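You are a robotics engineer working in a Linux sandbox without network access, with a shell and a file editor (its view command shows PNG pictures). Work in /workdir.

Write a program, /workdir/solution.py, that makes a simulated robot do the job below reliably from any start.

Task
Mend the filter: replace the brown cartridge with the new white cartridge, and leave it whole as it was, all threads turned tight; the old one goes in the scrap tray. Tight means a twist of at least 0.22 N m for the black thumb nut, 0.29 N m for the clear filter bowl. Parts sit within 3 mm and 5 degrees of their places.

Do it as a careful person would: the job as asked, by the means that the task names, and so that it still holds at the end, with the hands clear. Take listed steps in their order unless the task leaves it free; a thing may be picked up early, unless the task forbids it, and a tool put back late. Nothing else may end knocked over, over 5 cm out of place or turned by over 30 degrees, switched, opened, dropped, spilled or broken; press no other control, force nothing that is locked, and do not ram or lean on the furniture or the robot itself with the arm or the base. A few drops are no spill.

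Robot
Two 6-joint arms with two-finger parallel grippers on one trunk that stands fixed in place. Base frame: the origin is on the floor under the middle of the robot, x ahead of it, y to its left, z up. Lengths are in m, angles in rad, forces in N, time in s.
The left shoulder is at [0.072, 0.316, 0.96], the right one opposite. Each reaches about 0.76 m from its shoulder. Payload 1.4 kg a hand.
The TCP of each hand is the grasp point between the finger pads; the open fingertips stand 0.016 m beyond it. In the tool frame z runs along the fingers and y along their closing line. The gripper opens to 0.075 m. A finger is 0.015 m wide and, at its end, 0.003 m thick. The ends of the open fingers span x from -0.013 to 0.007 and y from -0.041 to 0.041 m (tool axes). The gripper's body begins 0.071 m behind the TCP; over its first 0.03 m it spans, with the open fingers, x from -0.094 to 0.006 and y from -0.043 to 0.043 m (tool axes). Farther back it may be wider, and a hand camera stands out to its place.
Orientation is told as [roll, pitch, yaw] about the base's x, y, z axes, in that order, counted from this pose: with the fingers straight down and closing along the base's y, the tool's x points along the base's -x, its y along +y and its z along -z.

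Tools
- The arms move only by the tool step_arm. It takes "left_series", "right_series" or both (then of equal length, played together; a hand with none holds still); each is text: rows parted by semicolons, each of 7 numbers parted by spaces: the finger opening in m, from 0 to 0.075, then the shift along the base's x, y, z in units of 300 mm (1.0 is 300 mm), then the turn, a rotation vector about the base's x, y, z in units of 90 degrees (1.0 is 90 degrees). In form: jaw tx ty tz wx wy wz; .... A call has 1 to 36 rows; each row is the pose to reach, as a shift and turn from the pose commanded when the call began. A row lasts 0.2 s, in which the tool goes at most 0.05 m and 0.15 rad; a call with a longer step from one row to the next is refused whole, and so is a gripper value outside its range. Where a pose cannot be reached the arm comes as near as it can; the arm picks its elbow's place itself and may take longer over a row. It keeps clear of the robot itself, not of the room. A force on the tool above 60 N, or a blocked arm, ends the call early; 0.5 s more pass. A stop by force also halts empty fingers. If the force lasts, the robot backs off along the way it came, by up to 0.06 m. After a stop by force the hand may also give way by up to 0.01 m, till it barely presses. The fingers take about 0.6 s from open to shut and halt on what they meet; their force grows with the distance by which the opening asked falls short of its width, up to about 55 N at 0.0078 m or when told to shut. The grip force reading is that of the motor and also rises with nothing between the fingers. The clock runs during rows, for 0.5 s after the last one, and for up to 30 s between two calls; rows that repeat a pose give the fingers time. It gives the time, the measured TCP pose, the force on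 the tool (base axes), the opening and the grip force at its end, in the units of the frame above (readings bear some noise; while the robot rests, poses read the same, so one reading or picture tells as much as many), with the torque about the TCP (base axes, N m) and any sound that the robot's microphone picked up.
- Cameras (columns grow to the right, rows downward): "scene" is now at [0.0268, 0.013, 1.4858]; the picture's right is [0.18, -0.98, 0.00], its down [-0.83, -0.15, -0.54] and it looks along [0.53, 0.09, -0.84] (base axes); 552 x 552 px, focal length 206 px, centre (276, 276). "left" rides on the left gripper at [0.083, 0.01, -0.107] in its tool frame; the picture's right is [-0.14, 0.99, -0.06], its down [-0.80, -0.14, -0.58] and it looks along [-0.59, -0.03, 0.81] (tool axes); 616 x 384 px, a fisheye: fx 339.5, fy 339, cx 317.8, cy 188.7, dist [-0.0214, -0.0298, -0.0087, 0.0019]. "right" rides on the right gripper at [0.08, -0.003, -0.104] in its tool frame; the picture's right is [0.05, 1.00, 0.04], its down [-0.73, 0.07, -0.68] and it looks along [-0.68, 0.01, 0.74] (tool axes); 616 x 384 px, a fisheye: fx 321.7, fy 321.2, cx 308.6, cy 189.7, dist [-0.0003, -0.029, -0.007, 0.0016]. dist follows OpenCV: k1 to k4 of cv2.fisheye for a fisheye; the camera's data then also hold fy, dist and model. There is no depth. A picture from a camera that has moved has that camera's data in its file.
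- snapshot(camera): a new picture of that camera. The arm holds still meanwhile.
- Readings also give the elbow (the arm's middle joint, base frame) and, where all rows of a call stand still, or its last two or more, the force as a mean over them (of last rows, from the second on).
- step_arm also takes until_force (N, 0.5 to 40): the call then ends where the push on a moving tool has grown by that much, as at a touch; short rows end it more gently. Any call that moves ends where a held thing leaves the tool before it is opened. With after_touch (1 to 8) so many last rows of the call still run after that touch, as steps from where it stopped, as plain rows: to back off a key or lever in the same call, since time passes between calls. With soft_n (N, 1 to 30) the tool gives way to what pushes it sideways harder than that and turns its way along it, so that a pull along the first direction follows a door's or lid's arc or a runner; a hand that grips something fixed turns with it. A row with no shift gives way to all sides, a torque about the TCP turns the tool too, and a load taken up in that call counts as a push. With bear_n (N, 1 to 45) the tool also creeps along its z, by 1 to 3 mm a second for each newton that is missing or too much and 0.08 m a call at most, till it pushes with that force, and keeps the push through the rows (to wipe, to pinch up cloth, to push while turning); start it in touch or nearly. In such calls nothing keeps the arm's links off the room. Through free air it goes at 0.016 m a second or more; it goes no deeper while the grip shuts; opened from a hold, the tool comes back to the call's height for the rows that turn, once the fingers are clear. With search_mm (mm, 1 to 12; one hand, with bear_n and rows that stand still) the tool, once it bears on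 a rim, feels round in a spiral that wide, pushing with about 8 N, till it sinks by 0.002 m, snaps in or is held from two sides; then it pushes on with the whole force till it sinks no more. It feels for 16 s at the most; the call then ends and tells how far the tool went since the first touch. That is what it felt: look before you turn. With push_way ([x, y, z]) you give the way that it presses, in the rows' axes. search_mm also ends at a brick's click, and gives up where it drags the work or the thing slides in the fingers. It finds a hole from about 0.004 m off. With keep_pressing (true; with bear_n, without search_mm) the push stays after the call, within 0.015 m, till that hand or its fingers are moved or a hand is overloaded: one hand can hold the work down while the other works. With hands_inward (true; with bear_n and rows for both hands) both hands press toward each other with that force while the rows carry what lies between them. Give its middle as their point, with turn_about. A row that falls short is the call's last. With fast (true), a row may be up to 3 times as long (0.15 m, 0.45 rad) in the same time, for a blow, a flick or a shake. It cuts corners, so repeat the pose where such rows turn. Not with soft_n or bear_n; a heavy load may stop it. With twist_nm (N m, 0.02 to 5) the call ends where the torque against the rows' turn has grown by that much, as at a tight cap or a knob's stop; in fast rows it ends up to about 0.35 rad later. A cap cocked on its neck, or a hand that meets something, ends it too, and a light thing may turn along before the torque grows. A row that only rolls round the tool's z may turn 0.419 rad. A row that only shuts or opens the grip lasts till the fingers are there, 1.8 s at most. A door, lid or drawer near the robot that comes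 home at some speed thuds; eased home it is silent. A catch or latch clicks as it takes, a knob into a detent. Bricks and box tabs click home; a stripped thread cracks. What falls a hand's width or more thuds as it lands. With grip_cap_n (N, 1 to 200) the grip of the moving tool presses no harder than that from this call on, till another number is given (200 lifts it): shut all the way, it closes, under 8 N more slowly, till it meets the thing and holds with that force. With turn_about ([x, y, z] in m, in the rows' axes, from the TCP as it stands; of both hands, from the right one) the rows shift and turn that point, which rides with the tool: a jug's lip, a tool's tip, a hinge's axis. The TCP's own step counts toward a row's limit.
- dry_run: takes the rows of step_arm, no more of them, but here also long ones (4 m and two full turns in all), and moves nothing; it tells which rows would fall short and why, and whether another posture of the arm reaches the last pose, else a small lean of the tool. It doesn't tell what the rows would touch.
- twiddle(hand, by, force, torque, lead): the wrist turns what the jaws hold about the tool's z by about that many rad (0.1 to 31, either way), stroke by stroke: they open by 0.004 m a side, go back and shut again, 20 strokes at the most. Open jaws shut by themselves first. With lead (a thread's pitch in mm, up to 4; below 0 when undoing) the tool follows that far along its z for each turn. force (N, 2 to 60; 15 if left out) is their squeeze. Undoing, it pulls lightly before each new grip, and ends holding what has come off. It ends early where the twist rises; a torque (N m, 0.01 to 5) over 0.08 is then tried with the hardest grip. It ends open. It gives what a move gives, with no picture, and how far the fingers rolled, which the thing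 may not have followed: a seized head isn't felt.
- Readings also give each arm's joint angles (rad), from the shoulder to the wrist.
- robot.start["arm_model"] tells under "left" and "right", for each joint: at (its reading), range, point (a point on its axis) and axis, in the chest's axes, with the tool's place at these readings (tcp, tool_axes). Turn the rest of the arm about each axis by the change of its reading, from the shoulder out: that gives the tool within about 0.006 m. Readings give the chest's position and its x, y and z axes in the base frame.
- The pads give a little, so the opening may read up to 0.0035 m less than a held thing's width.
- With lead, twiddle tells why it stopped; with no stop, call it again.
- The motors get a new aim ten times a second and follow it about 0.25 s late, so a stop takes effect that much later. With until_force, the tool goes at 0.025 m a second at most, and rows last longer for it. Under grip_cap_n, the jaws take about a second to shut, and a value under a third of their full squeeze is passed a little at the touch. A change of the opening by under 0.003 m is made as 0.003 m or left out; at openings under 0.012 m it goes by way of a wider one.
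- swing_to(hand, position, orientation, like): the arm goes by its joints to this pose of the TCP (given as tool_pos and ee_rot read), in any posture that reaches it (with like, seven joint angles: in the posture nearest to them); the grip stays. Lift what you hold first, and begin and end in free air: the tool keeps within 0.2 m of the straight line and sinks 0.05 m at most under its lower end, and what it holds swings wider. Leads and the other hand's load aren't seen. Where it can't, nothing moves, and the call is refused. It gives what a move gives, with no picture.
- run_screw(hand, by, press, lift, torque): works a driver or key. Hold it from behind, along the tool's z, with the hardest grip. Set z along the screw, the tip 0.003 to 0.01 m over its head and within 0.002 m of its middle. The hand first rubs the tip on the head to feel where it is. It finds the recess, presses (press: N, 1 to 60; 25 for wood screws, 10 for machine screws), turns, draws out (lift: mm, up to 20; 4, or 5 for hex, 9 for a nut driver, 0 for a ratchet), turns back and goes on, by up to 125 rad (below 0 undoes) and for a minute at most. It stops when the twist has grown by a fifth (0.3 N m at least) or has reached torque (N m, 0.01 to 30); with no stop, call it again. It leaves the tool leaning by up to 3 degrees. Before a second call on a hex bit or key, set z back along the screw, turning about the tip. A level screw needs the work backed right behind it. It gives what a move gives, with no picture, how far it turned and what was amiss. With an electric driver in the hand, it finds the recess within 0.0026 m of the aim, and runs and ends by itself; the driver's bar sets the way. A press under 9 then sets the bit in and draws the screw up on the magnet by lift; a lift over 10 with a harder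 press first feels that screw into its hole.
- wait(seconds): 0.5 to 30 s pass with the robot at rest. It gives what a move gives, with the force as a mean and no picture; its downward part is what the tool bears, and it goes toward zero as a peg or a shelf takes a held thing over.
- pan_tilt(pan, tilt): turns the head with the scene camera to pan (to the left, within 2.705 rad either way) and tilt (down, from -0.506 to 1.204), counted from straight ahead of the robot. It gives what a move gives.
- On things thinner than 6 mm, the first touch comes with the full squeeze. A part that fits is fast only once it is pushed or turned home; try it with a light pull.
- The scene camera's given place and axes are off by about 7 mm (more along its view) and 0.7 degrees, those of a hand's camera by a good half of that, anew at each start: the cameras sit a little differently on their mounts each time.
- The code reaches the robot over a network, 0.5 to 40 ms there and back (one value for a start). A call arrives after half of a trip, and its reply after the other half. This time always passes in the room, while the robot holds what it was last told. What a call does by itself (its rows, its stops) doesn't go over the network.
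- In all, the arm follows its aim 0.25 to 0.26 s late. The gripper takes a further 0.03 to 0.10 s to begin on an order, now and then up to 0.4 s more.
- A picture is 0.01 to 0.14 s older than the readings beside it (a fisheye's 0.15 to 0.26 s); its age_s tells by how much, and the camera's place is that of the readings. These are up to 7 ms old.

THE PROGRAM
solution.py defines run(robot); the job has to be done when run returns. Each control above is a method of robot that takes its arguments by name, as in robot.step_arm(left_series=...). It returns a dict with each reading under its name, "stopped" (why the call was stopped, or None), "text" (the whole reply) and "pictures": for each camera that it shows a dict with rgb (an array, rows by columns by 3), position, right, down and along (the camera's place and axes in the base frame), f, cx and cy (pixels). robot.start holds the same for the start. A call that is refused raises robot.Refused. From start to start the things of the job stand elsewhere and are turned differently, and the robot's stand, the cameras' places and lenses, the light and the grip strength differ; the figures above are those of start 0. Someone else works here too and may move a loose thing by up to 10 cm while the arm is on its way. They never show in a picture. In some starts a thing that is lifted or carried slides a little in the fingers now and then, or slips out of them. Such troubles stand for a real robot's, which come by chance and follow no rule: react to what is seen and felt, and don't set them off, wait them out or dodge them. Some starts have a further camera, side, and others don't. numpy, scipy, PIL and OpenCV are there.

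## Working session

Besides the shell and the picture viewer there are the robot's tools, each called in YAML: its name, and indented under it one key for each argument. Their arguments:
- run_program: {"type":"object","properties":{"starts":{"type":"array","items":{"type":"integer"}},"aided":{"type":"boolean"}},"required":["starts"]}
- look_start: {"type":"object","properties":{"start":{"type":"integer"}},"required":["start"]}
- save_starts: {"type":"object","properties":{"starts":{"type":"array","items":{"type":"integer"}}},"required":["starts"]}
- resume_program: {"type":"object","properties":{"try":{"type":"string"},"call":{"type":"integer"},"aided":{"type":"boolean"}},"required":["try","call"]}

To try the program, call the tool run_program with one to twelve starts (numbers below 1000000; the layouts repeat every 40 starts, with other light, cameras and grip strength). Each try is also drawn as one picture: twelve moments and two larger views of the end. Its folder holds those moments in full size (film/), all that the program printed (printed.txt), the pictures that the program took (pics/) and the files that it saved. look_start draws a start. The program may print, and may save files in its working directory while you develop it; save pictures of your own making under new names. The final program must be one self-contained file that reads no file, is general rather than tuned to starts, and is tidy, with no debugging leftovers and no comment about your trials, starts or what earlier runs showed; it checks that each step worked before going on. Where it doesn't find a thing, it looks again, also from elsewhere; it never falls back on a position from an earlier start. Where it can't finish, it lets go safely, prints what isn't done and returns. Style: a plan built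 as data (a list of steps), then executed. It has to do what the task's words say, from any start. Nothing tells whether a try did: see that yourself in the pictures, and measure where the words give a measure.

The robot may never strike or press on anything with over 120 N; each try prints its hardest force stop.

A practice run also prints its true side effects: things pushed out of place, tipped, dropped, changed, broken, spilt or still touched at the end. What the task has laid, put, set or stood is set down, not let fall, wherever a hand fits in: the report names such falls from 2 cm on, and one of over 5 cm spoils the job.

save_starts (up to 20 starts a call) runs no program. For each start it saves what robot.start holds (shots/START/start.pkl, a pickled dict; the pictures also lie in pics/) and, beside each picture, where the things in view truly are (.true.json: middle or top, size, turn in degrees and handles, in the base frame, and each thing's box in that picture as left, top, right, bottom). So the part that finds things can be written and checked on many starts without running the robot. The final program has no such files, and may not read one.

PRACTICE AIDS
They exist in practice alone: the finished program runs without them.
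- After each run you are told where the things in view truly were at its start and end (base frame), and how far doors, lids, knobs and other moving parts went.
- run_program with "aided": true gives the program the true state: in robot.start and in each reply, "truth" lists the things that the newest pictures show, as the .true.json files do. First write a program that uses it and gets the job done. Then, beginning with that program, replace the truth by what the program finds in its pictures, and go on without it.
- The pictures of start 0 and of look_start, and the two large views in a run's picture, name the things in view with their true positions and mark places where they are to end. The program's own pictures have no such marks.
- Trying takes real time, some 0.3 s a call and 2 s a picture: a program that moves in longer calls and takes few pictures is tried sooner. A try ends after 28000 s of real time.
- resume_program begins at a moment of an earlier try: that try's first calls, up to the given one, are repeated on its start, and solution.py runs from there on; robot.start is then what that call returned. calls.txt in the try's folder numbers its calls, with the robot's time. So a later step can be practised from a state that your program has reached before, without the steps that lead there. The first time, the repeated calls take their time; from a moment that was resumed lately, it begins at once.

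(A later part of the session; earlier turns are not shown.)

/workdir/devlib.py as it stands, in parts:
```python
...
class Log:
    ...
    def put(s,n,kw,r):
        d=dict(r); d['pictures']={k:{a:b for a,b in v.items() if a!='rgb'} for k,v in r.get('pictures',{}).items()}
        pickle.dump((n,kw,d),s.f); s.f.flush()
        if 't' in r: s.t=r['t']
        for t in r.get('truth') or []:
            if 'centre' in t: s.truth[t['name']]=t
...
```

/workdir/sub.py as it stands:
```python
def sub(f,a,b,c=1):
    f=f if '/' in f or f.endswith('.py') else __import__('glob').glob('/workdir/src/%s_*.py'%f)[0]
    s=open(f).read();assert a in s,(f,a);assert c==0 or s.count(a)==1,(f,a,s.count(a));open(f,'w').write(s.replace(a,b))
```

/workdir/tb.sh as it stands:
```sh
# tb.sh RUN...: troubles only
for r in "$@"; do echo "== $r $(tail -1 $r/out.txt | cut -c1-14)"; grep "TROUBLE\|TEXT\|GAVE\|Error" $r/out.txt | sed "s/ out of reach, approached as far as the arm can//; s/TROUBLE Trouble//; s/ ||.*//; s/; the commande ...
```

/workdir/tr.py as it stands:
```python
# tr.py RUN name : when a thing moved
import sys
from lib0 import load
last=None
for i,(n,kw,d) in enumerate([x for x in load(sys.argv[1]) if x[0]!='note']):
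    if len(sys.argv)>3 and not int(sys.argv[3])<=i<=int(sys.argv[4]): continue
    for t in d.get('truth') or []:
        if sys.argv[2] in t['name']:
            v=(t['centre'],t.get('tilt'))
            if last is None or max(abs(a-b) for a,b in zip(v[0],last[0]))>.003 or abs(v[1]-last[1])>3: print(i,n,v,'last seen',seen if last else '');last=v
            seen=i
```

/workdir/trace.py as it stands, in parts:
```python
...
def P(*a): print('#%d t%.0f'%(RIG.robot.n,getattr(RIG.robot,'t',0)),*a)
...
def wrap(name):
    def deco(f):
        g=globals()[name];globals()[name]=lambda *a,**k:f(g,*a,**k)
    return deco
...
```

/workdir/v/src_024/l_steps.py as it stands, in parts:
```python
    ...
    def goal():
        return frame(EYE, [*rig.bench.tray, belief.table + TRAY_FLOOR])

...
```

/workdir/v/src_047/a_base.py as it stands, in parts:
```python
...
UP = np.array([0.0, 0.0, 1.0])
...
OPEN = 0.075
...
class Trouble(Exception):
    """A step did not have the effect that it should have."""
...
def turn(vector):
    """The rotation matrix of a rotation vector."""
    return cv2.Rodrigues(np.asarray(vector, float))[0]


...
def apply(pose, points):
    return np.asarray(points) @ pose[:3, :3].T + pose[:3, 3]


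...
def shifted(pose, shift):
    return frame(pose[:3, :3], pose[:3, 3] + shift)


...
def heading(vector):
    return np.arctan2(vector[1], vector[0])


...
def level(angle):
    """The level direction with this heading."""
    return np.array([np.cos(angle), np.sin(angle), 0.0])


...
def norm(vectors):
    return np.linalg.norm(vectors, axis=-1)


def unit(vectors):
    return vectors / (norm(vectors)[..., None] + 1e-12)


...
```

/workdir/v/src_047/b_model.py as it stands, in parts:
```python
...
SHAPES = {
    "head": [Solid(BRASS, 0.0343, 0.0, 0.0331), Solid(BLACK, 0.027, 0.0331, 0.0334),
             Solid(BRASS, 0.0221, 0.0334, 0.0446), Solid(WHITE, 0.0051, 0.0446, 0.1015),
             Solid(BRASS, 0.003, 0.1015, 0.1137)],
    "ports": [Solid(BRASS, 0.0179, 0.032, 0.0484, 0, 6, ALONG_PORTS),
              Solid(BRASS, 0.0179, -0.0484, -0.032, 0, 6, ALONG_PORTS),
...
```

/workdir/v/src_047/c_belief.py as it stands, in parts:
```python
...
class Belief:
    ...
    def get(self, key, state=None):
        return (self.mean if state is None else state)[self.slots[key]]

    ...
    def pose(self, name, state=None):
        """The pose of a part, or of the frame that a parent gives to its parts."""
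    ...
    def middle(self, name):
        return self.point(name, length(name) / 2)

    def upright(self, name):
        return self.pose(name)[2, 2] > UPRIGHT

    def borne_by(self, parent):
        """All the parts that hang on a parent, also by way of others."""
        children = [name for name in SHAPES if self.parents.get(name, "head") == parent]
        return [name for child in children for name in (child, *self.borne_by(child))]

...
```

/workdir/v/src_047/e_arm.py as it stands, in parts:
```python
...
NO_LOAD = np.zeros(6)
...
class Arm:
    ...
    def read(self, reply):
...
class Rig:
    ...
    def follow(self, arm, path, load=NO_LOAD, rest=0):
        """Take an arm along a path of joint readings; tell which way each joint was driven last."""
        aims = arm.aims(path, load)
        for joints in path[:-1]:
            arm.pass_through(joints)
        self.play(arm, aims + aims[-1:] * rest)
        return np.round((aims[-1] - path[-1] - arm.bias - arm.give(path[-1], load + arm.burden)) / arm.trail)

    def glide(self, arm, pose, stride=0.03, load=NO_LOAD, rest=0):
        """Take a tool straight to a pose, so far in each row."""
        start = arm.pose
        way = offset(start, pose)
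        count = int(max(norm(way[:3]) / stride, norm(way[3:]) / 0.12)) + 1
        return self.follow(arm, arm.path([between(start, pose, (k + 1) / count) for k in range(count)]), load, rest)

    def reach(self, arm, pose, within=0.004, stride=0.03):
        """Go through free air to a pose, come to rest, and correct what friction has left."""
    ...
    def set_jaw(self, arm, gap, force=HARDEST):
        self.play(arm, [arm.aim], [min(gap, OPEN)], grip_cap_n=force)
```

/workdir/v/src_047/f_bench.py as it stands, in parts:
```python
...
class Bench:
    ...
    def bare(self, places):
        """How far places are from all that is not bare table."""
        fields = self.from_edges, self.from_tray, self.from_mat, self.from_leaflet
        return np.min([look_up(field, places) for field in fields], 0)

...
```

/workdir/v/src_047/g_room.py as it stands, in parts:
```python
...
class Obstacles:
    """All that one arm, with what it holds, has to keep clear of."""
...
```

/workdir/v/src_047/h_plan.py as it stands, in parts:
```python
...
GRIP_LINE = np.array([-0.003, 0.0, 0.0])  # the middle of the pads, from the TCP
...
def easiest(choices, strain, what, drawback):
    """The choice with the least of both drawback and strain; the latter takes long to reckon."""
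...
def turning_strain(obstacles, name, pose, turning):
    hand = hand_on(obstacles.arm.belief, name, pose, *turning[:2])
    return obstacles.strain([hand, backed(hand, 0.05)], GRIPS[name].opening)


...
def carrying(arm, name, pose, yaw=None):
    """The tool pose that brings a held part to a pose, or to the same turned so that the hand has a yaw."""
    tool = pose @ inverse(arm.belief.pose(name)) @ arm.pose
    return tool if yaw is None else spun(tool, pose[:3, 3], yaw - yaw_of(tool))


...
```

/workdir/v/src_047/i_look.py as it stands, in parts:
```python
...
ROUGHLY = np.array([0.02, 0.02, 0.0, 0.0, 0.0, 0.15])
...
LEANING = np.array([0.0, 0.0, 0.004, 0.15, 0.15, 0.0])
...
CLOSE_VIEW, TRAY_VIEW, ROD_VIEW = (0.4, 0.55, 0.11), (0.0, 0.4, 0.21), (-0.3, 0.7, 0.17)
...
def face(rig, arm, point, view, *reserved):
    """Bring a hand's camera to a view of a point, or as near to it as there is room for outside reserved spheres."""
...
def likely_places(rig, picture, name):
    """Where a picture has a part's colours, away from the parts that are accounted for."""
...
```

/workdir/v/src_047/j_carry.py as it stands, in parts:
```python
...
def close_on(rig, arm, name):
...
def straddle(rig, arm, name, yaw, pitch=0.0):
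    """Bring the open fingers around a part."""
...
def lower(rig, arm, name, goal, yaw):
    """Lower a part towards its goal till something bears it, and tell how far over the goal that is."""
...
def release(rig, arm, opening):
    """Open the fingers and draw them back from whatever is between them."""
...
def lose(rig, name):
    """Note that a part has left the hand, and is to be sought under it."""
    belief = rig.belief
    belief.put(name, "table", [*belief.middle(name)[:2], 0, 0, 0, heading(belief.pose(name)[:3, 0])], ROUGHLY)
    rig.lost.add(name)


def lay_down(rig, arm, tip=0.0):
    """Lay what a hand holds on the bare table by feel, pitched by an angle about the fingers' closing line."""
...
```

```bash
cd /workdir && cat > e_.py <<'E'
from sub import sub
sub('i','''def likely_places(rig, picture, name):''','''def likely_places(rig, picture, name, toppled=False):''')
sub('i','''    finder, height = {"head": (filter_places, 0.0), "nut": (nut_places, 0.01),
''','''    finder, height = {"head": (cap_places, 0.045) if toppled else (filter_places, 0.0), "nut": (nut_places, 0.01),
''')
sub('i','''def guesses(rig, picture, name):
    """The parents, poses and spreads that a lost part may have."""
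    belief, last = rig.belief, rig.belief.middle(name)[:2]
    places = [last] + [place for place in likely_places(rig, picture, name) if norm(place - last) > 0.03]
    if name == "head":
        for place in places + [last + 0.07 * level(angle)[:2] for angle in np.arange(6) * np.pi / 3]:
            yield "table", [*place, 0, 0, 0, belief.get(name)[5]], ROUGHLY
        yield "table", [*last, 0.005, 0, 0, belief.get(name)[5]], ROUGHLY + LEANING
        return
''','''def toppled_guesses(rig, picture):
    """A filter that has fallen over lies with its ports level."""
    belief = rig.belief
    for place in likely_places(rig, picture, "head", toppled=True):
        for angle in ALL_ROUND:
            yaw = angle + np.pi * round((belief.get("head")[5] - angle) / np.pi)
            foot = place - 0.05 * level(angle - np.pi / 2)[:2]
            yield "table", [*foot, SHAPES["head"][0].radius, *(1.65 * level(angle)[:2]), yaw], ROUGHLY + LEANING


def guesses(rig, picture, name):
    """The parents, poses and spreads that a lost part may have."""
    belief, last = rig.belief, rig.belief.middle(name)[:2]
    places = [last] + [place for place in likely_places(rig, picture, name) if norm(place - last) > 0.03]
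    if name == "head":
        for place in places + [last + 0.07 * level(angle)[:2] for angle in ALL_ROUND[::2]]:
            yield "table", [*place, 0, 0, 0, belief.get(name)[5]], ROUGHLY
        yield "table", [*last, 0.005, 0, 0, belief.get(name)[5]], ROUGHLY + LEANING
        yield from toppled_guesses(rig, picture) if belief.has_home else ()
        return
''')
sub('i','for angle in np.arange(0, 6.2, np.pi / 6)] +','for angle in ALL_ROUND] +')
sub('i','''# Views of a part:''','''ALL_ROUND = np.arange(12) * np.pi / 6

# Views of a part:''')
sub('i','''            found = rig.belief.middle(name)
            if name != "head":
                face(rig, arm, found, CLOSE_VIEW)
            if name == "head" or search''','''            found, plain = rig.belief.middle(name), name == "head" and rig.belief.upright(name)
            if not plain:
                face(rig, arm, found, CLOSE_VIEW)
            if plain or search''')
sub('j','''def turn_up(rig, arm, name, reluctance):''','''def tip_filter_up(rig, arm):
    """Raise the bowl's end about the head's rim; the heavy filter swivels in a light grip."""
    head, start = rig.belief.pose("head"), arm.pose
    axis = unit(np.cross(head[:3, 2], UP))
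    lever = apply(start, GRIP_LINE) - head[:3, 3] - SHAPES["head"][0].radius * np.cross(head[:3, 2], axis)
    angles = np.linspace(0, np.arccos(head[2, 2]), 25)
    path = arm.path([shifted(start, turn(axis * angle) @ lever - lever) for angle in angles])
    rig.set_jaw(arm, 0.0, 6)
    try:
        rig.follow(arm, path, rest=3)
    finally:
        rig.belief.put("head", "table", [*arm.pose[:2, 3], 0, 0, 0, rig.belief.get("head")[5]], ROUGHLY)
        rig.lost.add("head")
    release(rig, arm, OPEN)


def turn_up(rig, arm, name, reluctance):''')
sub('j','''    straddle(rig, arm, name, yaw, first)
    close_on(rig, arm, name)
    lay_down(rig, arm, last - first)
''','''    straddle(rig, arm, name, yaw, first)
    close_on(rig, arm, name)
    lay_down(rig, arm, last - first)
''')
sub('j','''    head, start = rig.belief.pose("head"), arm.pose
''','''    head, obstacles = rig.belief.pose("head"), Obstacles(rig, arm, ["head", *rig.belief.borne_by("head")])
    ways = [(heading(end * head[:3, 2]), pitch) for end in (1, -1) for pitch in 0.2 * np.arange(-3, 5)]
    straddle(rig, arm, "head", *easiest(ways, lambda way: turning_strain(obstacles, "head", head, way),
                                        "standing the filter up", lambda way: abs(way[1])))
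    head, start = rig.belief.pose("head"), arm.pose
''')
sub('j','''        turn_up(rig, arm, name, 1.0 + 0.3 * count)
''','''        if name == "head":
            tip_filter_up(rig, arm)
        else:
            turn_up(rig, arm, name, 1.0 + 0.3 * count)
''')
E
python e_.py; cat > topple.py <<'E'

CNT=[0]
LAST=3
@wrap('set_down')
def _(g,rig,arm,name,goal,yaw):
    if name=='head' and not CNT[0]:
        CNT[0]=1;b=rig.belief
        rig.reach(arm, carrying(arm, name, shifted(goal, UP * 0.008), yaw), stride=0.015);lower(rig,arm,name,goal,yaw)
        rig.set_jaw(arm,OPEN);rig.set_jaw(arm,0.0,6);start=arm.pose
        d=max((start[:3,0]*s for s in (1,-1)),key=lambda d:rig.bench.bare(goal[:3,3]+.12*d)[0]);d=unit(d*[1,1,0])
        axis=np.cross(UP,d);lever=UP*.105-.034*d
        lose(rig,name);arm.burden=NO_LOAD
        rig.follow(arm,arm.path([shifted(start,turn(axis*a)@lever-lever) for a in np.linspace(0,1.45,20)]),rest=3)
        rig.set_jaw(arm,OPEN);rig.glide(arm,shifted(arm.pose,UP*.12));P('INJECT toppled',d)
        raise Trouble('injected: toppled')
    g(rig,arm,name,goal,yaw)
E
grep -n "LAST\|PLAN" trace.py devlib.py | head; awk 'length>120{print FILENAME": "FNR}' src/*.py
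```

```text
trace.py:57:            save(RIG,'x%d'%RIG.robot.n,PLAN.index(step));raise
trace.py:88:    for i,step in list(enumerate(PLAN))[first:globals().get('LAST',99)]:
trace.py:91:        if not attempt(rig,traced(step)): P('GAVE UP');give_up(rig,PLAN[i:]);return
```

```bash
cd /workdir && python - <<'E'
s=open('src/j_carry.py').read()
a=s.index('def tip_filter_up');b=s.index('def turn_up')
new='''def tip_filter_up(rig, arm):
    """Raise a toppled filter's bowl about the head's rim; the heavy filter swivels in a light grip."""
    belief, head = rig.belief, rig.belief.pose("head")
    obstacles = Obstacles(rig, arm, ["head", *belief.borne_by("head")])
    ways = [(heading(end * head[:3, 2]), pitch) for end in (1, -1) for pitch in 0.2 * np.arange(-3, 5)]
    straddle(rig, arm, "head", *easiest(ways, lambda way: turning_strain(obstacles, "head", head, way),
                                        "standing the filter up", lambda way: abs(way[1])))
    along, foot = belief.pose("head")[:3, 2:].T
    axis = unit(np.cross(along, UP))
    lever = apply(arm.pose, GRIP_LINE) - foot - SHAPES["head"][0].radius * np.cross(along, axis)
    poses = [shifted(arm.pose, turn(axis * angle) @ lever - lever) for angle in np.linspace(0, np.arccos(along[2]), 25)]
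    rig.set_jaw(arm, 0.0, 6)
    belief.put("head", "table", [*poses[-1][:2, 3], 0, 0, 0, belief.get("head")[5]], ROUGHLY)
    rig.lost.add("head")
    rig.follow(arm, arm.path(poses), rest=3)
    release(rig, arm, OPEN)


'''
open('src/j_carry.py','w').write(s[:a]+new+s[b:])
E
awk 'length>120{print FILENAME": "FNR}' src/*.py; python build.py devlib.py trace.py topple.py
```

```text
(no output)
```

run_program:
  starts: [0,3,9,14]
  aided: true

```text
start 0: the program ran to its end; ended at 131 s after 64 calls; force stops 0; side effects: none; picture: runs/048_start0/film.png
truly, at the start (base frame, m): brass filter head middle [0.416, 0.303, 0.798], turned -51.0 degrees; white cartridge middle [0.545, -0.204, 0.779], turned 4.0 degrees; black thumb nut middle [0.416, 0.303, 0.853], turned 0.0 degrees; clear filter bowl middle [0.416, 0.303, 0.824], turned -51.0 degrees; brown cartridge middle [0.416, 0.303, 0.815], turned -51.0 degrees; scrap tray top [0.473, 0.138, 0.744], turned 73.0 degrees; scrap tray middle [0.473, 0.138, 0.752], turned 73.0 degrees; hall door middle [-0.225, 0.616, 1.005], turned to 0.0 degrees (shut 0.0, open 100.0)
truly, at the end (base frame, m): brass filter head middle [0.402, 0.289, 0.798], turned -4.0 degrees; white cartridge middle [0.545, -0.204, 0.779], turned 4.0 degrees; black thumb nut middle [0.402, 0.289, 0.853], turned 47.0 degrees; clear filter bowl middle [0.402, 0.289, 0.824], turned -4.0 degrees; brown cartridge middle [0.402, 0.289, 0.815], turned -5.0 degrees; scrap tray top [0.473, 0.138, 0.744], turned 73.0 degrees; scrap tray middle [0.473, 0.138, 0.752], turned 73.0 degrees; filter leaflet middle [0.682, 0.356, 0.87], turned -70.0 degrees
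truly, parts that move: hall door turns from 0 (shut) to 100 (open) degrees: 0 at the start, 0 to 0 on the way, 0 at the end

start 3: the program ran to its end; ended at 126 s after 75 calls; force stops 0; side effects: none; picture: runs/048_start3/film.png
truly, at the start (base frame, m): brass filter head middle [0.442, 0.244, 0.797], turned -109.0 degrees; white cartridge middle [0.444, -0.353, 0.778], turned -122.0 degrees; black thumb nut middle [0.442, 0.244, 0.849], turned -109.0 degrees; clear filter bowl middle [0.442, 0.244, 0.822], turned -109.0 degrees; brown cartridge middle [0.442, 0.244, 0.813], turned -109.0 degrees; scrap tray top [0.513, -0.007, 0.744], turned -38.0 degrees; scrap tray middle [0.513, -0.007, 0.753], turned -38.0 degrees
truly, at the end (base frame, m): brass filter head middle [0.432, 0.203, 0.797], turned -24.0 degrees; white cartridge middle [0.444, -0.353, 0.778], turned -122.0 degrees; black thumb nut middle [0.432, 0.203, 0.849], turned -24.0 degrees; clear filter bowl middle [0.432, 0.203, 0.822], turned -24.0 degrees; brown cartridge middle [0.432, 0.203, 0.813], turned -24.0 degrees; scrap tray top [0.513, -0.007, 0.744], turned -38.0 degrees; scrap tray middle [0.513, -0.007, 0.753], turned -38.0 degrees; filter leaflet middle [0.769, 0.077, 0.877], turned -99.0 degrees

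start 9: the program ran to its end; ended at 120 s after 75 calls; force stops 0; side effects: none; picture: runs/048_start9/film.png
truly, at the start (base frame, m): brass filter head middle [0.519, 0.259, 0.791], turned -62.0 degrees; white cartridge middle [0.401, -0.342, 0.772], turned 128.0 degrees; black thumb nut middle [0.519, 0.259, 0.845], turned -62.0 degrees; clear filter bowl middle [0.519, 0.259, 0.818], turned 34.0 degrees; brown cartridge middle [0.519, 0.259, 0.808], turned -62.0 degrees; scrap tray top [0.423, 0.044, 0.737], turned -121.0 degrees; scrap tray middle [0.423, 0.044, 0.746], turned -121.0 degrees; filter parts tray middle [0.504, -0.24, 0.74], turned -81.0 degrees
truly, at the end (base frame, m): brass filter head middle [0.467, 0.221, 0.791], turned -24.0 degrees; white cartridge middle [0.401, -0.342, 0.772], turned 128.0 degrees; black thumb nut middle [0.467, 0.221, 0.845], turned -24.0 degrees; clear filter bowl middle [0.467, 0.221, 0.818], turned 67.0 degrees; brown cartridge middle [0.467, 0.221, 0.808], turned -24.0 degrees; scrap tray top [0.423, 0.044, 0.737], turned -121.0 degrees; scrap tray middle [0.423, 0.044, 0.746], turned -121.0 degrees; filter leaflet middle [0.728, 0.172, 0.87], turned -87.0 degrees; grey spacer middle [0.746, -0.314, 1.44], turned -95.0 degrees

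start 14: the program ran to its end; ended at 127 s after 68 calls; force stops 0; side effects: none; picture: runs/048_start14/film.png
truly, at the start (base frame, m): brass filter head middle [0.515, 0.188, 0.79], turned -96.0 degrees; white cartridge middle [0.531, -0.343, 0.772], turned -25.0 degrees; black thumb nut middle [0.515, 0.188, 0.841], turned -96.0 degrees; clear filter bowl middle [0.515, 0.188, 0.817], turned 171.0 degrees; brown cartridge middle [0.515, 0.188, 0.806], turned -96.0 degrees; scrap tray top [0.524, 0.008, 0.739], turned -92.0 degrees; hall door middle [-0.113, 0.63, 1.0], turned to 0.0 degrees (shut 0.0, open 100.0); scrap tray middle [0.524, 0.008, 0.748], turned -92.0 degrees
truly, at the end (base frame, m): brass filter head middle [0.421, 0.197, 0.79], turned -25.0 degrees; white cartridge middle [0.531, -0.343, 0.772], turned -25.0 degrees; black thumb nut middle [0.421, 0.197, 0.841], turned -25.0 degrees; clear filter bowl middle [0.421, 0.197, 0.817], turned -122.0 degrees; brown cartridge middle [0.421, 0.197, 0.806], turned -25.0 degrees; scrap tray top [0.524, 0.008, 0.739], turned -92.0 degrees; scrap tray middle [0.524, 0.008, 0.748], turned -92.0 degrees
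truly, parts that move: hall door turns from 0 (shut) to 100 (open) degrees: 0 at the start, 0 to 0 on the way, 0 at the end
```

```bash
cd /workdir && ./tb.sh 'runs/048*' | head -60; python tr.py runs/048_start0 head 20 75 | head -70
```

```text
== runs/048* 
runs/048_start0/out.txt:#32 t58 ('the left hand cannot reach [0.533 0.317 0.94 ]') stretch_to<path<glide<<lambda><shift_part<move_filter<bring_filter
runs/048_start14/out.txt:#35 t68 ('injected: toppled') <lambda><shift_part<move_filter<bring_filter
runs/048_start3/out.txt:#40 t74 ('injected: toppled') <lambda><shift_part<move_filter<bring_filter
runs/048_start9/out.txt:#41 t75 ('injected: toppled') <lambda><shift_part<move_filter<bring_filter
20 step_arm ([0.416, 0.303, 0.798], 0) last seen 
21 step_arm ([0.413, 0.303, 0.82], 0) last seen 20
22 step_arm ([0.416, 0.303, 0.819], 0) last seen 21
24 step_arm ([0.405, 0.29, 0.813], 0) last seen 23
25 step_arm ([0.406, 0.291, 0.807], 0) last seen 24
26 step_arm ([0.406, 0.291, 0.798], 0) last seen 25
31 step_arm ([0.501, 0.312, 0.798], 0) last seen 30
32 step_arm ([0.505, 0.317, 0.801], 6) last seen 31
34 step_arm ([0.502, 0.314, 0.798], 0) last seen 33
45 step_arm ([0.504, 0.314, 0.82], 0) last seen 44
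47 step_arm ([0.503, 0.314, 0.817], 0) last seen 46
49 step_arm ([0.403, 0.288, 0.811], 1) last seen 48
51 step_arm ([0.403, 0.289, 0.805], 0) last seen 50
52 step_arm ([0.402, 0.289, 0.799], 0) last seen 51tail: option used in invalid context -- 1
```

```bash
cd /workdir && ls v/ && wc src/*.py && cat topple.py && cat build.py
```

```text
a.png
b.png
c.png
dry.pkl
src_024
src_025
src_027
src_028
src_030
src_031
src_034
src_035
src_040
src_041
src_042
src_043
src_046
src_047
t1.txt
t2.txt
   211    950   7921 src/a_base.py
   155    965   7756 src/b_model.py
   184    926   7924 src/c_belief.py
   146    999   8185 src/d_sight.py
   205   1148  10117 src/e_arm.py
   202   1253  10510 src/f_bench.py
   158    959   8040 src/g_room.py
   275   1664  13163 src/h_plan.py
   248   1363  11573 src/i_look.py
   263   1336  11106 src/j_carry.py
   198   1180   9488 src/k_screw.py
   232    907   8686 src/l_steps.py
    47    169   1691 src/m_run.py
     7     21    205 src/z_run.py
  2531  13840 116365 total

CNT=[0]
LAST=3
@wrap('set_down')
def _(g,rig,arm,name,goal,yaw):
    if name=='head' and not CNT[0]:
        CNT[0]=1;b=rig.belief
        rig.reach(arm, carrying(arm, name, shifted(goal, UP * 0.008), yaw), stride=0.015);lower(rig,arm,name,goal,yaw)
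        rig.set_jaw(arm,OPEN);rig.set_jaw(arm,0.0,6);start=arm.pose
        d=max((start[:3,0]*s for s in (1,-1)),key=lambda d:rig.bench.bare(goal[:3,3]+.12*d)[0]);d=unit(d*[1,1,0])
        axis=np.cross(UP,d);lever=UP*.105-.034*d
        lose(rig,name);arm.burden=NO_LOAD
        rig.follow(arm,arm.path([shifted(start,turn(axis*a)@lever-lever) for a in np.linspace(0,1.45,20)]),rest=3)
        rig.set_jaw(arm,OPEN);rig.glide(arm,shifted(arm.pose,UP*.12));P('INJECT toppled',d)
        raise Trouble('injected: toppled')
    g(rig,arm,name,goal,yaw)
import sys,glob
def build(extra=(),out='solution.py',pat='src/[a-y]_*.py'):
    s=''.join(open(f).read() for f in sorted(glob.glob(pat)))
    for f in extra: s+='\n'+open(f).read()
    open(out,'w').write(s.rstrip()+'\n')
if __name__=='__main__': build(sys.argv[1:])
```

```bash
cd /workdir && cp -r src v/src_048 && for s in 3 9 14; do echo == $s; python tr.py runs/048_start$s head 25 90 | cut -c1-70 | head -30; cat runs/048_start$s/printed.txt | head; done
```

```text
== 3
25 step_arm ([0.438, 0.243, 0.805], 1) last seen 
26 step_arm ([0.44, 0.243, 0.809], 1) last seen 25
28 step_arm ([0.433, 0.199, 0.812], 1) last seen 27
29 step_arm ([0.435, 0.201, 0.805], 1) last seen 28
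30 step_arm ([0.433, 0.202, 0.797], 1) last seen 29
38 step_arm ([0.525, 0.271, 0.797], 0) last seen 37
55 step_arm ([0.52, 0.272, 0.807], 1) last seen 54
56 step_arm ([0.525, 0.271, 0.807], 0) last seen 55
58 step_arm ([0.43, 0.201, 0.801], 1) last seen 57
60 step_arm ([0.433, 0.203, 0.8], 1) last seen 59
61 step_arm ([0.432, 0.203, 0.797], 0) last seen 60
== 9
25 step_arm ([0.516, 0.257, 0.798], 1) last seen 
26 step_arm ([0.518, 0.257, 0.801], 1) last seen 25
28 step_arm ([0.468, 0.218, 0.796], 1) last seen 27
29 step_arm ([0.468, 0.221, 0.792], 0) last seen 28
30 step_arm ([0.463, 0.22, 0.793], 1) last seen 29
39 step_arm ([0.406, 0.304, 0.791], 0) last seen 38
40 step_arm ([0.409, 0.315, 0.791], 0) last seen 39
54 step_arm ([0.407, 0.314, 0.795], 0) last seen 53
55 step_arm ([0.409, 0.314, 0.802], 0) last seen 54
57 step_arm ([0.465, 0.219, 0.81], 0) last seen 56
59 step_arm ([0.468, 0.221, 0.795], 0) last seen 58
60 step_arm ([0.468, 0.221, 0.791], 0) last seen 59
== 14
25 step_arm ([0.419, 0.198, 0.803], 1) last seen 
26 step_arm ([0.419, 0.196, 0.799], 0) last seen 25
27 step_arm ([0.417, 0.196, 0.791], 1) last seen 26
29 step_arm ([0.422, 0.196, 0.79], 0) last seen 28
33 step_arm ([0.49, 0.281, 0.79], 0) last seen 32
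48 step_arm ([0.483, 0.284, 0.8], 2) last seen 47
49 step_arm ([0.485, 0.284, 0.804], 1) last seen 48
52 step_arm ([0.422, 0.197, 0.811], 0) last seen 51
54 step_arm ([0.422, 0.197, 0.798], 0) last seen 53
55 step_arm ([0.42, 0.198, 0.79], 0) last seen 54
```

```bash
cd /workdir && cat src/a_base.py src/b_model.py src/c_belief.py
```

```text
"""Mend a water filter: swap its brown cartridge for the white one and screw it together tight.

The job is the list PLAN at the end of this file. The scene camera maps the table. The hand cameras fit the parts'
shapes to their pictures, which also shows how far the soft arms are from their readings. The filter is loose on the
table, so it is stood where both arms reach it: the right hand holds a port while the left one turns the threads.
"""

import re
from collections import namedtuple
from copy import deepcopy
from functools import lru_cache

import cv2
import numpy as np
from scipy.spatial.transform import Rotation

UP = np.array([0.0, 0.0, 1.0])
EYE = np.eye(3)
FINGERS_DOWN = np.diag([-1.0, 1.0, -1.0])
JOINTS = [0, 1, 3, 4, 5, 6]  # the readings list one joint that does not move
OPEN = 0.075
PLATE = np.array([0.152, 0.405, 0.9])  # the front left corner of the plate that bears the arms


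class Trouble(Exception):
    """A step did not have the effect that it should have."""


# --------------------------------------------------------------------------
# Geometry
# --------------------------------------------------------------------------

def turn(vector):
    """The rotation matrix of a rotation vector."""
    return cv2.Rodrigues(np.asarray(vector, float))[0]


def turn_vector(matrix):
    return Rotation.from_matrix(matrix).as_rotvec()


def frame(rotation=EYE, position=(0.0, 0.0, 0.0)):
    pose = np.eye(4)
    pose[:3, :3], pose[:3, 3] = rotation, position
    return pose


def nudge(six):
    """The pose of a shift and a rotation vector."""
    return frame(turn(six[3:]), six[:3])


def inverse(pose):
    return frame(pose[:3, :3].T, -pose[:3, :3].T @ pose[:3, 3])


def apply(pose, points):
    return np.asarray(points) @ pose[:3, :3].T + pose[:3, 3]


def offset(start, end):
    """The shift and the rotation vector from one pose to another, in the base's axes."""
    return np.r_[end[:3, 3] - start[:3, 3], turn_vector(end[:3, :3] @ start[:3, :3].T)]


def between(start, end, share):
    way = offset(start, end) * share
    return frame(turn(way[3:]) @ start[:3, :3], start[:3, 3] + way[:3])


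def shifted(pose, shift):
    return frame(pose[:3, :3], pose[:3, 3] + shift)


def spun(pose, centre, angle, axis=UP):
    """The pose turned about a line through centre."""
    rotation = turn(axis * angle)
    return frame(rotation, centre - rotation @ centre) @ pose


def pointing(yaw, pitch=0.0):
    """Tool axes with the fingers down, then tipped outward by pitch, then yawed."""
    return turn(UP * yaw) @ turn([0, -pitch, 0]) @ FINGERS_DOWN


def heading(vector):
    return np.arctan2(vector[1], vector[0])


def yaw_of(tool):
    return heading(np.cross(tool[:3, 1], UP))


def level(angle):
    """The level direction with this heading."""
    return np.array([np.cos(angle), np.sin(angle), 0.0])


def wrapped(angle, period=2 * np.pi):
    return (angle + period / 2) % period - period / 2


def norm(vectors):
    return np.linalg.norm(vectors, axis=-1)


def unit(vectors):
    return vectors / (norm(vectors)[..., None] + 1e-12)


class Chain:
    """The kinematics of one arm."""

    def __init__(self, start, side):
        model, chest = start["arm_model"][side], np.array(start["chest position"])
        self.at = np.array(model["at"])[JOINTS]
        self.low, self.high = np.array(model["range"])[JOINTS].T
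        self.points = np.array(model["point"])[JOINTS] + chest
        self.axes = unit(np.array(model["axis"])[JOINTS])
        self.tool = frame(turn(turn_vector(np.array(model["tool_axes"]).T)), model["tcp"] + chest)
        self.base = self.points[0]

    def links(self, joints):
        """The tool pose, and a point on and the direction of each joint's axis."""
        rotation, shift = EYE, np.zeros(3)
        points, axes = np.empty((6, 3)), np.empty((6, 3))
        for i in range(6):
            points[i], axes[i] = rotation @ self.points[i] + shift, rotation @ self.axes[i]
            rotation = rotation @ turn(self.axes[i] * (joints[i] - self.at[i]))
            shift = points[i] - rotation @ self.points[i]
        return frame(rotation, shift) @ self.tool, points, axes

    def forward(self, joints):
        return self.links(joints)[0]

    def jacobian(self, joints):
        pose, points, axes = self.links(joints)
        return np.vstack([np.cross(axes, pose[:3, 3] - points).T, axes.T])

    def solve(self, pose, joints=None):
        """The joints that give a tool pose, or None where it is out of reach."""
        if joints is None:
            joints = np.array([heading(pose[:3, 3] - self.base) * self.axes[0, 2], 0.7, 1.6, 0.7, 1.57, 0.0])
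        scale = np.repeat([1.0, 0.3], 3)
        for _ in range(25):
            now = self.forward(joints)
            error = scale * offset(now, pose)
            if norm(error) < 1e-5:
                return joints
            slope = scale[:, None] * self.jacobian(joints)
            step = np.linalg.solve(slope.T @ slope + 1e-5 * np.eye(6), slope.T @ error)
            joints = np.clip(joints + step * min(1, 0.5 / np.abs(step).max()), self.low, self.high)
        return None

    def weight_torques(self, joints):
        """Roughly what the arm's own weight puts on each joint."""
        pose, points, axes = self.links(joints)
        lever = np.cross(axes, UP)
        masses = [(1.0, points[2], 2), (1.2, points[3], 3), (0.9, apply(pose, [-0.044, 0, -0.12]), 5)]
        return sum(9.8 * mass * ((at - points) * lever).sum(1) * (np.arange(6) < borne_by)
                   for mass, at, borne_by in masses)


class Picture:
    """A camera's picture with its lens model."""

    def __init__(self, data):
        self.rgb = np.asarray(data["rgb"], np.float32)
        axes = np.array([data["right"], data["down"], data["along"]]).T
        self.pose = frame(turn(turn_vector(axes)), data["position"])
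        self.focal = np.array([data["f"], data.get("fy", data["f"])])
        self.centre = np.array([data["cx"], data["cy"]]) - 0.5
        self.dist = data["dist"] if data.get("model") == "fisheye" else None
        self.covered = np.zeros(self.rgb.shape[:2], np.uint8)  # where the robot is in the way
        self.tone = cv2.GaussianBlur(np.log(self.rgb + 25), (0, 0), 0.7)

    def _stretch(self, angle):
        return 1 + sum(k * angle ** (2 * i + 2) for i, k in enumerate(self.dist))

    def pixels(self, points):
        """Where points, given in the camera's axes, show."""
        if self.dist is None:
            return self.centre + self.focal * points[..., :2] / np.maximum(points[..., 2:], 1e-3)
        off_axis = norm(points[..., :2]) + 1e-12
        angle = np.minimum(np.arctan2(off_axis, points[..., 2]), 1.4)
        return self.centre + self.focal * points[..., :2] * (angle * self._stretch(angle) / off_axis)[..., None]

    def rays(self, pixels):
        """The lines of sight through pixels, in the camera's axes."""
        flat = (np.asarray(pixels, float) - self.centre) / self.focal
        radius = norm(flat) + 1e-12
        angle = np.arctan(radius)
        if self.dist is not None:
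            for _ in range(8):
                angle = np.minimum(radius / self._stretch(angle), 1.4)
        return np.concatenate([flat * (np.sin(angle) / radius)[..., None], np.cos(angle)[..., None]], -1)

    def shows(self, pixels, margin=4):
        size = np.array(self.rgb.shape[1::-1])
        inside = np.all((pixels >= margin) & (pixels <= size - 1 - margin), axis=-1)
        return inside & (self.dist is None or norm((pixels - self.centre) / self.focal) < 0.95)


def sample(image, pixels):
    """The image's values at a two-dimensional array of pixel positions."""
    pixels = np.asarray(pixels, np.float32)
    if not pixels.size:
        return np.zeros(pixels.shape[:2] + image.shape[2:], image.dtype)
    return cv2.remap(image, pixels[..., 0], pixels[..., 1], cv2.INTER_LINEAR, borderMode=cv2.BORDER_REPLICATE)


# --------------------------------------------------------------------------
# Shapes of the parts (in m at nominal size, z from each part's foot)
# --------------------------------------------------------------------------

NOTHING, BRASS, BLUE, BLACK, BROWN, WHITE, GLASS = range(7)
ALONG_PORTS = frame(np.array([[0.0, 0, 1], [1, 0, 0], [0, 1, 0]]), [0, 0, 0.016])

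# A round or six-sided prism along the z of its own frame.
Solid = namedtuple("Solid", "colour radius low high bore sides frame", defaults=(0.0, 0, np.eye(4)))


def cartridge(colour):
    return [Solid(BLUE, 0.0193, 0.0, 0.0051, 0.007), Solid(colour, 0.0192, 0.0051, 0.053),
            Solid(BLUE, 0.0193, 0.053, 0.0581, 0.007)]


SHAPES = {
    "head": [Solid(BRASS, 0.0343, 0.0, 0.0331), Solid(BLACK, 0.027, 0.0331, 0.0334),
             Solid(BRASS, 0.0221, 0.0334, 0.0446), Solid(WHITE, 0.0051, 0.0446, 0.1015),
             Solid(BRASS, 0.003, 0.1015, 0.1137)],
    "ports": [Solid(BRASS, 0.0179, 0.032, 0.0484, 0, 6, ALONG_PORTS),
              Solid(BRASS, 0.0179, -0.0484, -0.032, 0, 6, ALONG_PORTS),
              Solid(BRASS, 0.0122, 0.0484, 0.0644, 0, 0, ALONG_PORTS),
              Solid(BRASS, 0.0122, -0.0644, -0.0484, 0, 0, ALONG_PORTS)],
    "old": cartridge(BROWN),
    "new": cartridge(WHITE),
    "nut": [Solid(BLACK, 0.009, 0.0, 0.0039), Solid(BLACK, 0.0133, 0.0039, 0.0143, 0.004)],
    "bowl": [Solid(BLUE, 0.0283, 0.0, 0.015, 0.0245), Solid(GLASS, 0.0279, 0.015, 0.093)],
}
TITLES = {"head": "filter", "old": "brown cartridge", "new": "white cartridge", "nut": "thumb nut", "bowl": "bowl"}

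# The outline of a finger as its hand's camera sees it (tool axes, y from the pad).
FINGER_BACK = np.array([[0.0055, 0.0029, 0.0165], [0.0058, 0.0075, -0.0109],
                        [0.0063, 0.0230, -0.0489], [0.0064, 0.0244, -0.0565]])
FINGER_PAD = np.array([[0.0055, 0.0, 0.0165], [-0.0055, 0.0, 0.0165],
                       [-0.0263, 0.0005, -0.0075], [-0.0491, 0.0023, -0.0325]])
FINGER_ROOT = np.array([[x, y, z] for x in (0.007, -0.1) for y in (0.0, 0.024) for z in (-0.05, -0.068)])
RAIL = np.array([[x, y, z] for x in (0.009, -0.1) for y in (-0.045, 0.0, 0.045) for z in (-0.056, -0.09)])

Edges = namedtuple("Edges", "owner points tangents")


def length(name):
    return SHAPES[name][-1].high


def line_samples(start, end, spacing):
    count = max(1, int(round(norm(end - start) / spacing)))
    steps = (np.arange(count)[:, None] + 0.5) / count
    return start + steps * (end - start), np.tile(unit(end - start), (count, 1))


def solid_edges(solid, eye, spacing):
    """Points and tangents on a solid's rims and on its outline as seen from eye."""
    pieces = []
    if solid.sides:
        angles = np.arange(solid.sides + 1) * 2 * np.pi / solid.sides
    else:
        eye = apply(inverse(solid.frame), eye)
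        reach = norm(eye[:2])
        angles = heading(eye) + np.arccos(min(1.0, solid.radius / reach)) * np.array([-1, 1])
    corners = solid.radius * np.c_[np.cos(angles), np.sin(angles), 0 * angles]
    for corner in corners[:solid.sides or 2]:
        pieces.append(line_samples(corner + UP * solid.low, corner + UP * solid.high, spacing))
    for height in () if solid.colour == GLASS else (solid.low, solid.high):
        if solid.sides:
            pieces += [line_samples(a + UP * height, b + UP * height, spacing) for a, b in zip(corners, corners[1:])]
            continue
        for radius in filter(None, (solid.radius, solid.bore)):
            around = np.linspace(0, 2 * np.pi, max(8, int(2 * np.pi * radius / spacing)), endpoint=False)
            ring = np.c_[np.cos(around), np.sin(around), 0 * around]
            pieces.append((ring * radius + UP * height, np.cross(UP, ring)))
    points, tangents = map(np.vstack, zip(*pieces))
    return apply(solid.frame, points), tangents @ solid.frame[:3, :3].T


def solid_hits(solid, eye, rays):
    """How far along each ray from eye the solid is met, inf where it is not."""
    eye, rays = apply(inverse(solid.frame), eye), rays @ solid.frame[:3, :3] + 1e-12
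    nearest = np.full(len(rays), np.inf)
    angles = (np.arange(solid.sides) + 0.5) * 2 * np.pi / max(solid.sides, 1)
    normals = np.c_[np.cos(angles), np.sin(angles)]
    apothem = solid.radius * np.cos(np.pi / solid.sides) if solid.sides else solid.radius

    def width(at):
        return (at[:, :2] @ normals.T).max(1) if solid.sides else norm(at[:, :2])

    depths = [(height - eye[2]) / rays[:, 2] for height in (solid.low, solid.high)]
    depths += [(apothem - eye[:2] @ normal) / (rays[:, :2] @ normal) for normal in normals]
    if not solid.sides:
        a, b = (rays[:, :2] ** 2).sum(1), rays[:, :2] @ eye[:2]
        for radius, side in ((solid.radius, -1), (solid.bore, 1)):
            square = b * b - a * (eye[:2] @ eye[:2] - radius ** 2)
            depths.append(np.where(square > 0, (side * np.sqrt(np.abs(square)) - b) / a, -1))
    for depth in depths:
        at = eye + rays * depth[:, None]
        across = width(at)
        on = ((depth > 0) & (across <= apothem + 1e-7) & (across >= solid.bore - 1e-7)
              & (at[:, 2] >= solid.low - 1e-7) & (at[:, 2] <= solid.high + 1e-7))
        nearest = np.where(on, np.minimum(nearest, depth), nearest)
    return nearest


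def cast(placed, rays):
    """The depth and colour of what each ray meets; placed maps parts into the camera's axes."""
    depth, colour = np.full(len(rays), np.inf), np.full(len(rays), NOTHING)
    for name, pose in placed.items():
        back = np.linalg.inv(pose)
        for solid in SHAPES[name]:
            if solid.colour != GLASS:
                hit = solid_hits(solid, back[:3, 3], rays @ back[:3, :3].T)
                colour[hit < depth] = solid.colour
                depth = np.minimum(depth, hit)
    return depth, colour


def part_edges(names, placed, focal):
    """Those edges of some parts that no part hides, about three pixels apart."""
    found = []
    for owner, name in enumerate(names):
        pose = placed[name]
        eye = np.linalg.inv(pose)[:3, 3]
        for solid in SHAPES[name]:
            points, tangents = solid_edges(solid, eye, 3 * norm(eye) / focal)
            found.append((np.full(len(points), owner), points, tangents, apply(pose, points)))
    owner, points, tangents, seen = map(np.concatenate, zip(*found))
    visible = cast(placed, unit(seen))[0] > norm(seen) - 0.0012
    return Edges(owner[visible], points[visible], tangents[visible])


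def finger_points(points, side, gap):
    return (points + [0, gap / 2, 0]) * [1, side, 1]


def finger_edges(gap):
    lines = [finger_points(outline, side, gap) for side in (1, -1)
             for outline in (FINGER_BACK, FINGER_PAD[1:], np.array([FINGER_BACK[0], FINGER_PAD[0]]))]
    pieces = [line_samples(a, b, 0.0015) for line in lines for a, b in zip(line, line[1:])]
    points, tangents = map(np.vstack, zip(*pieces))
    return Edges(np.zeros(len(points), int), points, tangents)


def hand_mask(picture, tool, gap, grow):
    """The pixels that a gripper covers; tool is its pose in the camera's axes."""
    mask = np.zeros(picture.rgb.shape[:2], np.uint8)
    tip = np.vstack([FINGER_BACK[:2], FINGER_PAD[:3], FINGER_BACK[1] * [1, 0, 1]])
    wedge = np.vstack([FINGER_BACK[1:], FINGER_PAD[2:], FINGER_BACK[1:] * [1, 0, 1]])
    blocks = [finger_points(block, side, gap) for side in (1, -1) for block in (tip, wedge, FINGER_ROOT)]
    for block in blocks + [RAIL]:
        seen = apply(tool, (block[:, None] + block[None]).reshape(-1, 3) / 2)
        if seen[:, 2].min() > 0:
            cv2.fillConvexPoly(mask, cv2.convexHull(picture.pixels(seen).round().astype(np.int32)), 1)
    return cv2.dilate(mask, cv2.getStructuringElement(cv2.MORPH_ELLIPSE, (2 * grow + 1, 2 * grow + 1))) > 0


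# --------------------------------------------------------------------------
# What is known of the arms and the parts: one Kalman filter over all of it
# --------------------------------------------------------------------------

# How a real arm may differ from its readings: a first guess and its spread.
ARM_ERRORS = {
    "zero": (0.0, [0.015, 0.02, 0.025, 0.04, 0.03, 0.04]),
    "sag": (0.0, [1e-6, 0.002, 0.003, 0.02, 0.02, 1e-6]),
    "backlash": ([0.002, 0.0, 0.0, 0.002, 0.002, 0.004], 0.002),
    "wrist": (0.0, [0.002] * 3 + [0.015] * 3),
    "mount": (0.0, [0.0025, 0.0025, 0.0055, 0.004, 0.004, 0.004]),
    "play": (0.0, [0.0015, 0.0015, 0.002, 0.003, 0.002, 0.003]),
}

UPRIGHT = 0.85  # the least rise of a standing part's axis

Posture = namedtuple("Posture", "joints sense gap")  # sense: the way that each joint last moved


def seat(six):
    """A part's pose from its shift, its lean about x and y, and its yaw."""
    return frame(turn([six[3], six[4], 0]) @ turn(UP * six[5]), six[:3])


def unseat(pose):
    axis = np.cross(UP, pose[:3, 2])
    lean = unit(axis) * np.arctan2(norm(axis), pose[2, 2])
    return np.r_[pose[:3, 3], lean[:2], heading(turn(-lean) @ pose[:3, 0])]


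class Belief:
    """Each part hangs on a parent: the table, another part or a hand."""

    def __init__(self, chains):
        self.chains = chains
        self.postures, self.mounts, self.slots = {}, {}, {}
        self.parents = {name: "table" for name in SHAPES if name != "ports"}
        sizes = {"table": 1, "size": 1, "home": 6, **{name: 6 for name in self.parents},
                 **{(side, error): 6 for side in chains for error in ARM_ERRORS}}
        for (key, size), end in zip(sizes.items(), np.cumsum(list(sizes.values()))):
            self.slots[key] = np.arange(end - size, end)
        self.mean, self.cov = np.zeros(end), np.zeros((end, end))
        self.reset("table", 0.74, 0.01)
        self.reset("size", 1.0, 0.03)
        for side in chains:
            for error, (mean, spread) in ARM_ERRORS.items():
                self.reset((side, error), mean, spread)

    def get(self, key, state=None):
        return (self.mean if state is None else state)[self.slots[key]]

    @property
    def table(self):
        return self.get("table")[0]

    @property
    def size(self):
        return self.get("size")[0]

    def reset(self, key, mean, spread, which=slice(None)):
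        slot = self.slots[key][which]
        self.mean[slot] = mean
        self.cov[slot, :] = self.cov[:, slot] = 0
        self.cov[slot, slot] = np.square(spread)

    def loosen(self, key, spread):
        self.cov[self.slots[key], self.slots[key]] += np.square(spread)

    def put(self, name, parent, mean, spread):
        self.parents[name] = parent
        self.reset(name, mean, spread)

    def adopt(self, fit):
        self.mean, self.cov = fit.mean.copy(), fit.cov.copy()

    def moved(self, side, posture):
        """Take new readings; the play that was seen at the last ones fades with the way."""
        if side in self.postures:
            way = np.abs(posture.joints - self.postures[side].joints)
            turned = np.abs(posture.sense - self.postures[side].sense)
            kept = np.exp(-0.01 - way / 0.6 - way.max() / 2 - 0.15 * turned)
            slot = self.slots[side, "play"]
            self.mean[slot] *= kept
            self.cov[slot, :] *= kept[:, None]
            self.cov[:, slot] *= kept
            self.loosen((side, "play"), ARM_ERRORS["play"][1] * np.sqrt(1 - kept ** 2))
        self.postures[side] = posture

    def tool(self, side, state=None, joints=None, sense=None):
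        """Where a tool truly is at its readings, or would be at others."""
        chain = self.chains[side]
        joints = self.postures[side].joints if joints is None else joints
        sense = self.postures[side].sense if sense is None else sense
        zero, sag, backlash, wrist, _, play = (self.get((side, error), state) for error in ARM_ERRORS)
        true = joints + zero + sag * chain.weight_torques(joints) - backlash * sense + play
        return chain.forward(true) @ nudge(wrist)

    def camera(self, side, state=None):
        return self.tool(side, state) @ self.mount(side, state)

    def mount(self, side, state=None):
        return self.mounts[side] @ nudge(self.get((side, "mount"), state))

    def pose(self, name, state=None):
        """The pose of a part, or of the frame that a parent gives to its parts."""
        if name == "table":
            return frame(EYE, UP * self.get("table", state))
        if name in self.chains:
            return self.tool(name, state) @ frame(FINGERS_DOWN)
        name = "head" if name == "ports" else name
        parent, six = self.parents[name], self.get(name, state)
        if parent in self.parents:
            six[:3] *= self.get("size", state)
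        return self.pose(parent, state) @ seat(six)

    def point(self, name, height=0.0):
        """The point on a part's axis at a nominal height over its foot."""
        return apply(self.pose(name), UP * height * self.size)

    def middle(self, name):
        return self.point(name, length(name) / 2)

    def upright(self, name):
        return self.pose(name)[2, 2] > UPRIGHT

    def borne_by(self, parent):
        """All the parts that hang on a parent, also by way of others."""
        children = [name for name in SHAPES if self.parents.get(name, "head") == parent]
        return [name for child in children for name in (child, *self.borne_by(child))]

    def lineage(self, name):
        """The slots on which a pose depends."""
        if name in self.chains:
            return {(name, error) for error in ARM_ERRORS}
        name = "head" if name == "ports" else name
        return {"table"} if name == "table" else {name, "size"} | self.lineage(self.parents[name])

    def slope(self, function, keys, state):
        """A function's value and its derivative by the state."""
        value = function(state)
        slope = np.zeros(value.shape + state.shape)
        for index in np.concatenate([self.slots[key] for key in keys]):
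            near = state.copy()
            near[index] += 1e-6
            slope[..., index] = (function(near) - value) / 1e-6
        return value, slope

    def hang(self, name, parent):
        """Give a part a new parent, leaving it where it is."""
        def relative(state):
            return unseat(inverse(self.pose(parent, state)) @ self.pose(name, state))

        value, slope = self.slope(relative, self.lineage(name) | self.lineage(parent), self.mean)
        change = np.eye(len(self.mean))
        change[self.slots[name]] = slope
        self.mean[self.slots[name]], self.parents[name] = value, parent
        self.cov = change @ self.cov @ change.T

    def mark_home(self):
        """Keep where the filter stands, so that it shares in all that is learnt later."""
        change = np.eye(len(self.mean))
        change[self.slots["home"]] = change[self.slots["head"]]
        self.mean, self.cov = change @ self.mean, change @ self.cov @ change.T

    def name_ports(self, yaw):
        """The two ports are alike, so the head's x may be taken along whichever is nearer to a yaw."""
        half_turns = np.round((yaw - self.get("head")[5]) / np.pi)
        self.mean[[self.slots["head"][5], self.slots["home"][5]]] += np.pi * half_turns

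    @property
    def has_home(self):
        return self.get("home")[:2].any()

    @property
    def home(self):
        return self.pose("table") @ seat(self.get("home"))

    def posterior(self, state, slopes, errors, weights):
        """Mean and covariance, given measurements that were linearised at state."""
        weighted = slopes.T * weights
        cov = np.linalg.solve(np.eye(len(state)) + self.cov @ weighted @ slopes, self.cov)
        return self.mean + cov @ weighted @ (errors + slopes @ (state - self.mean)), (cov + cov.T) / 2
```

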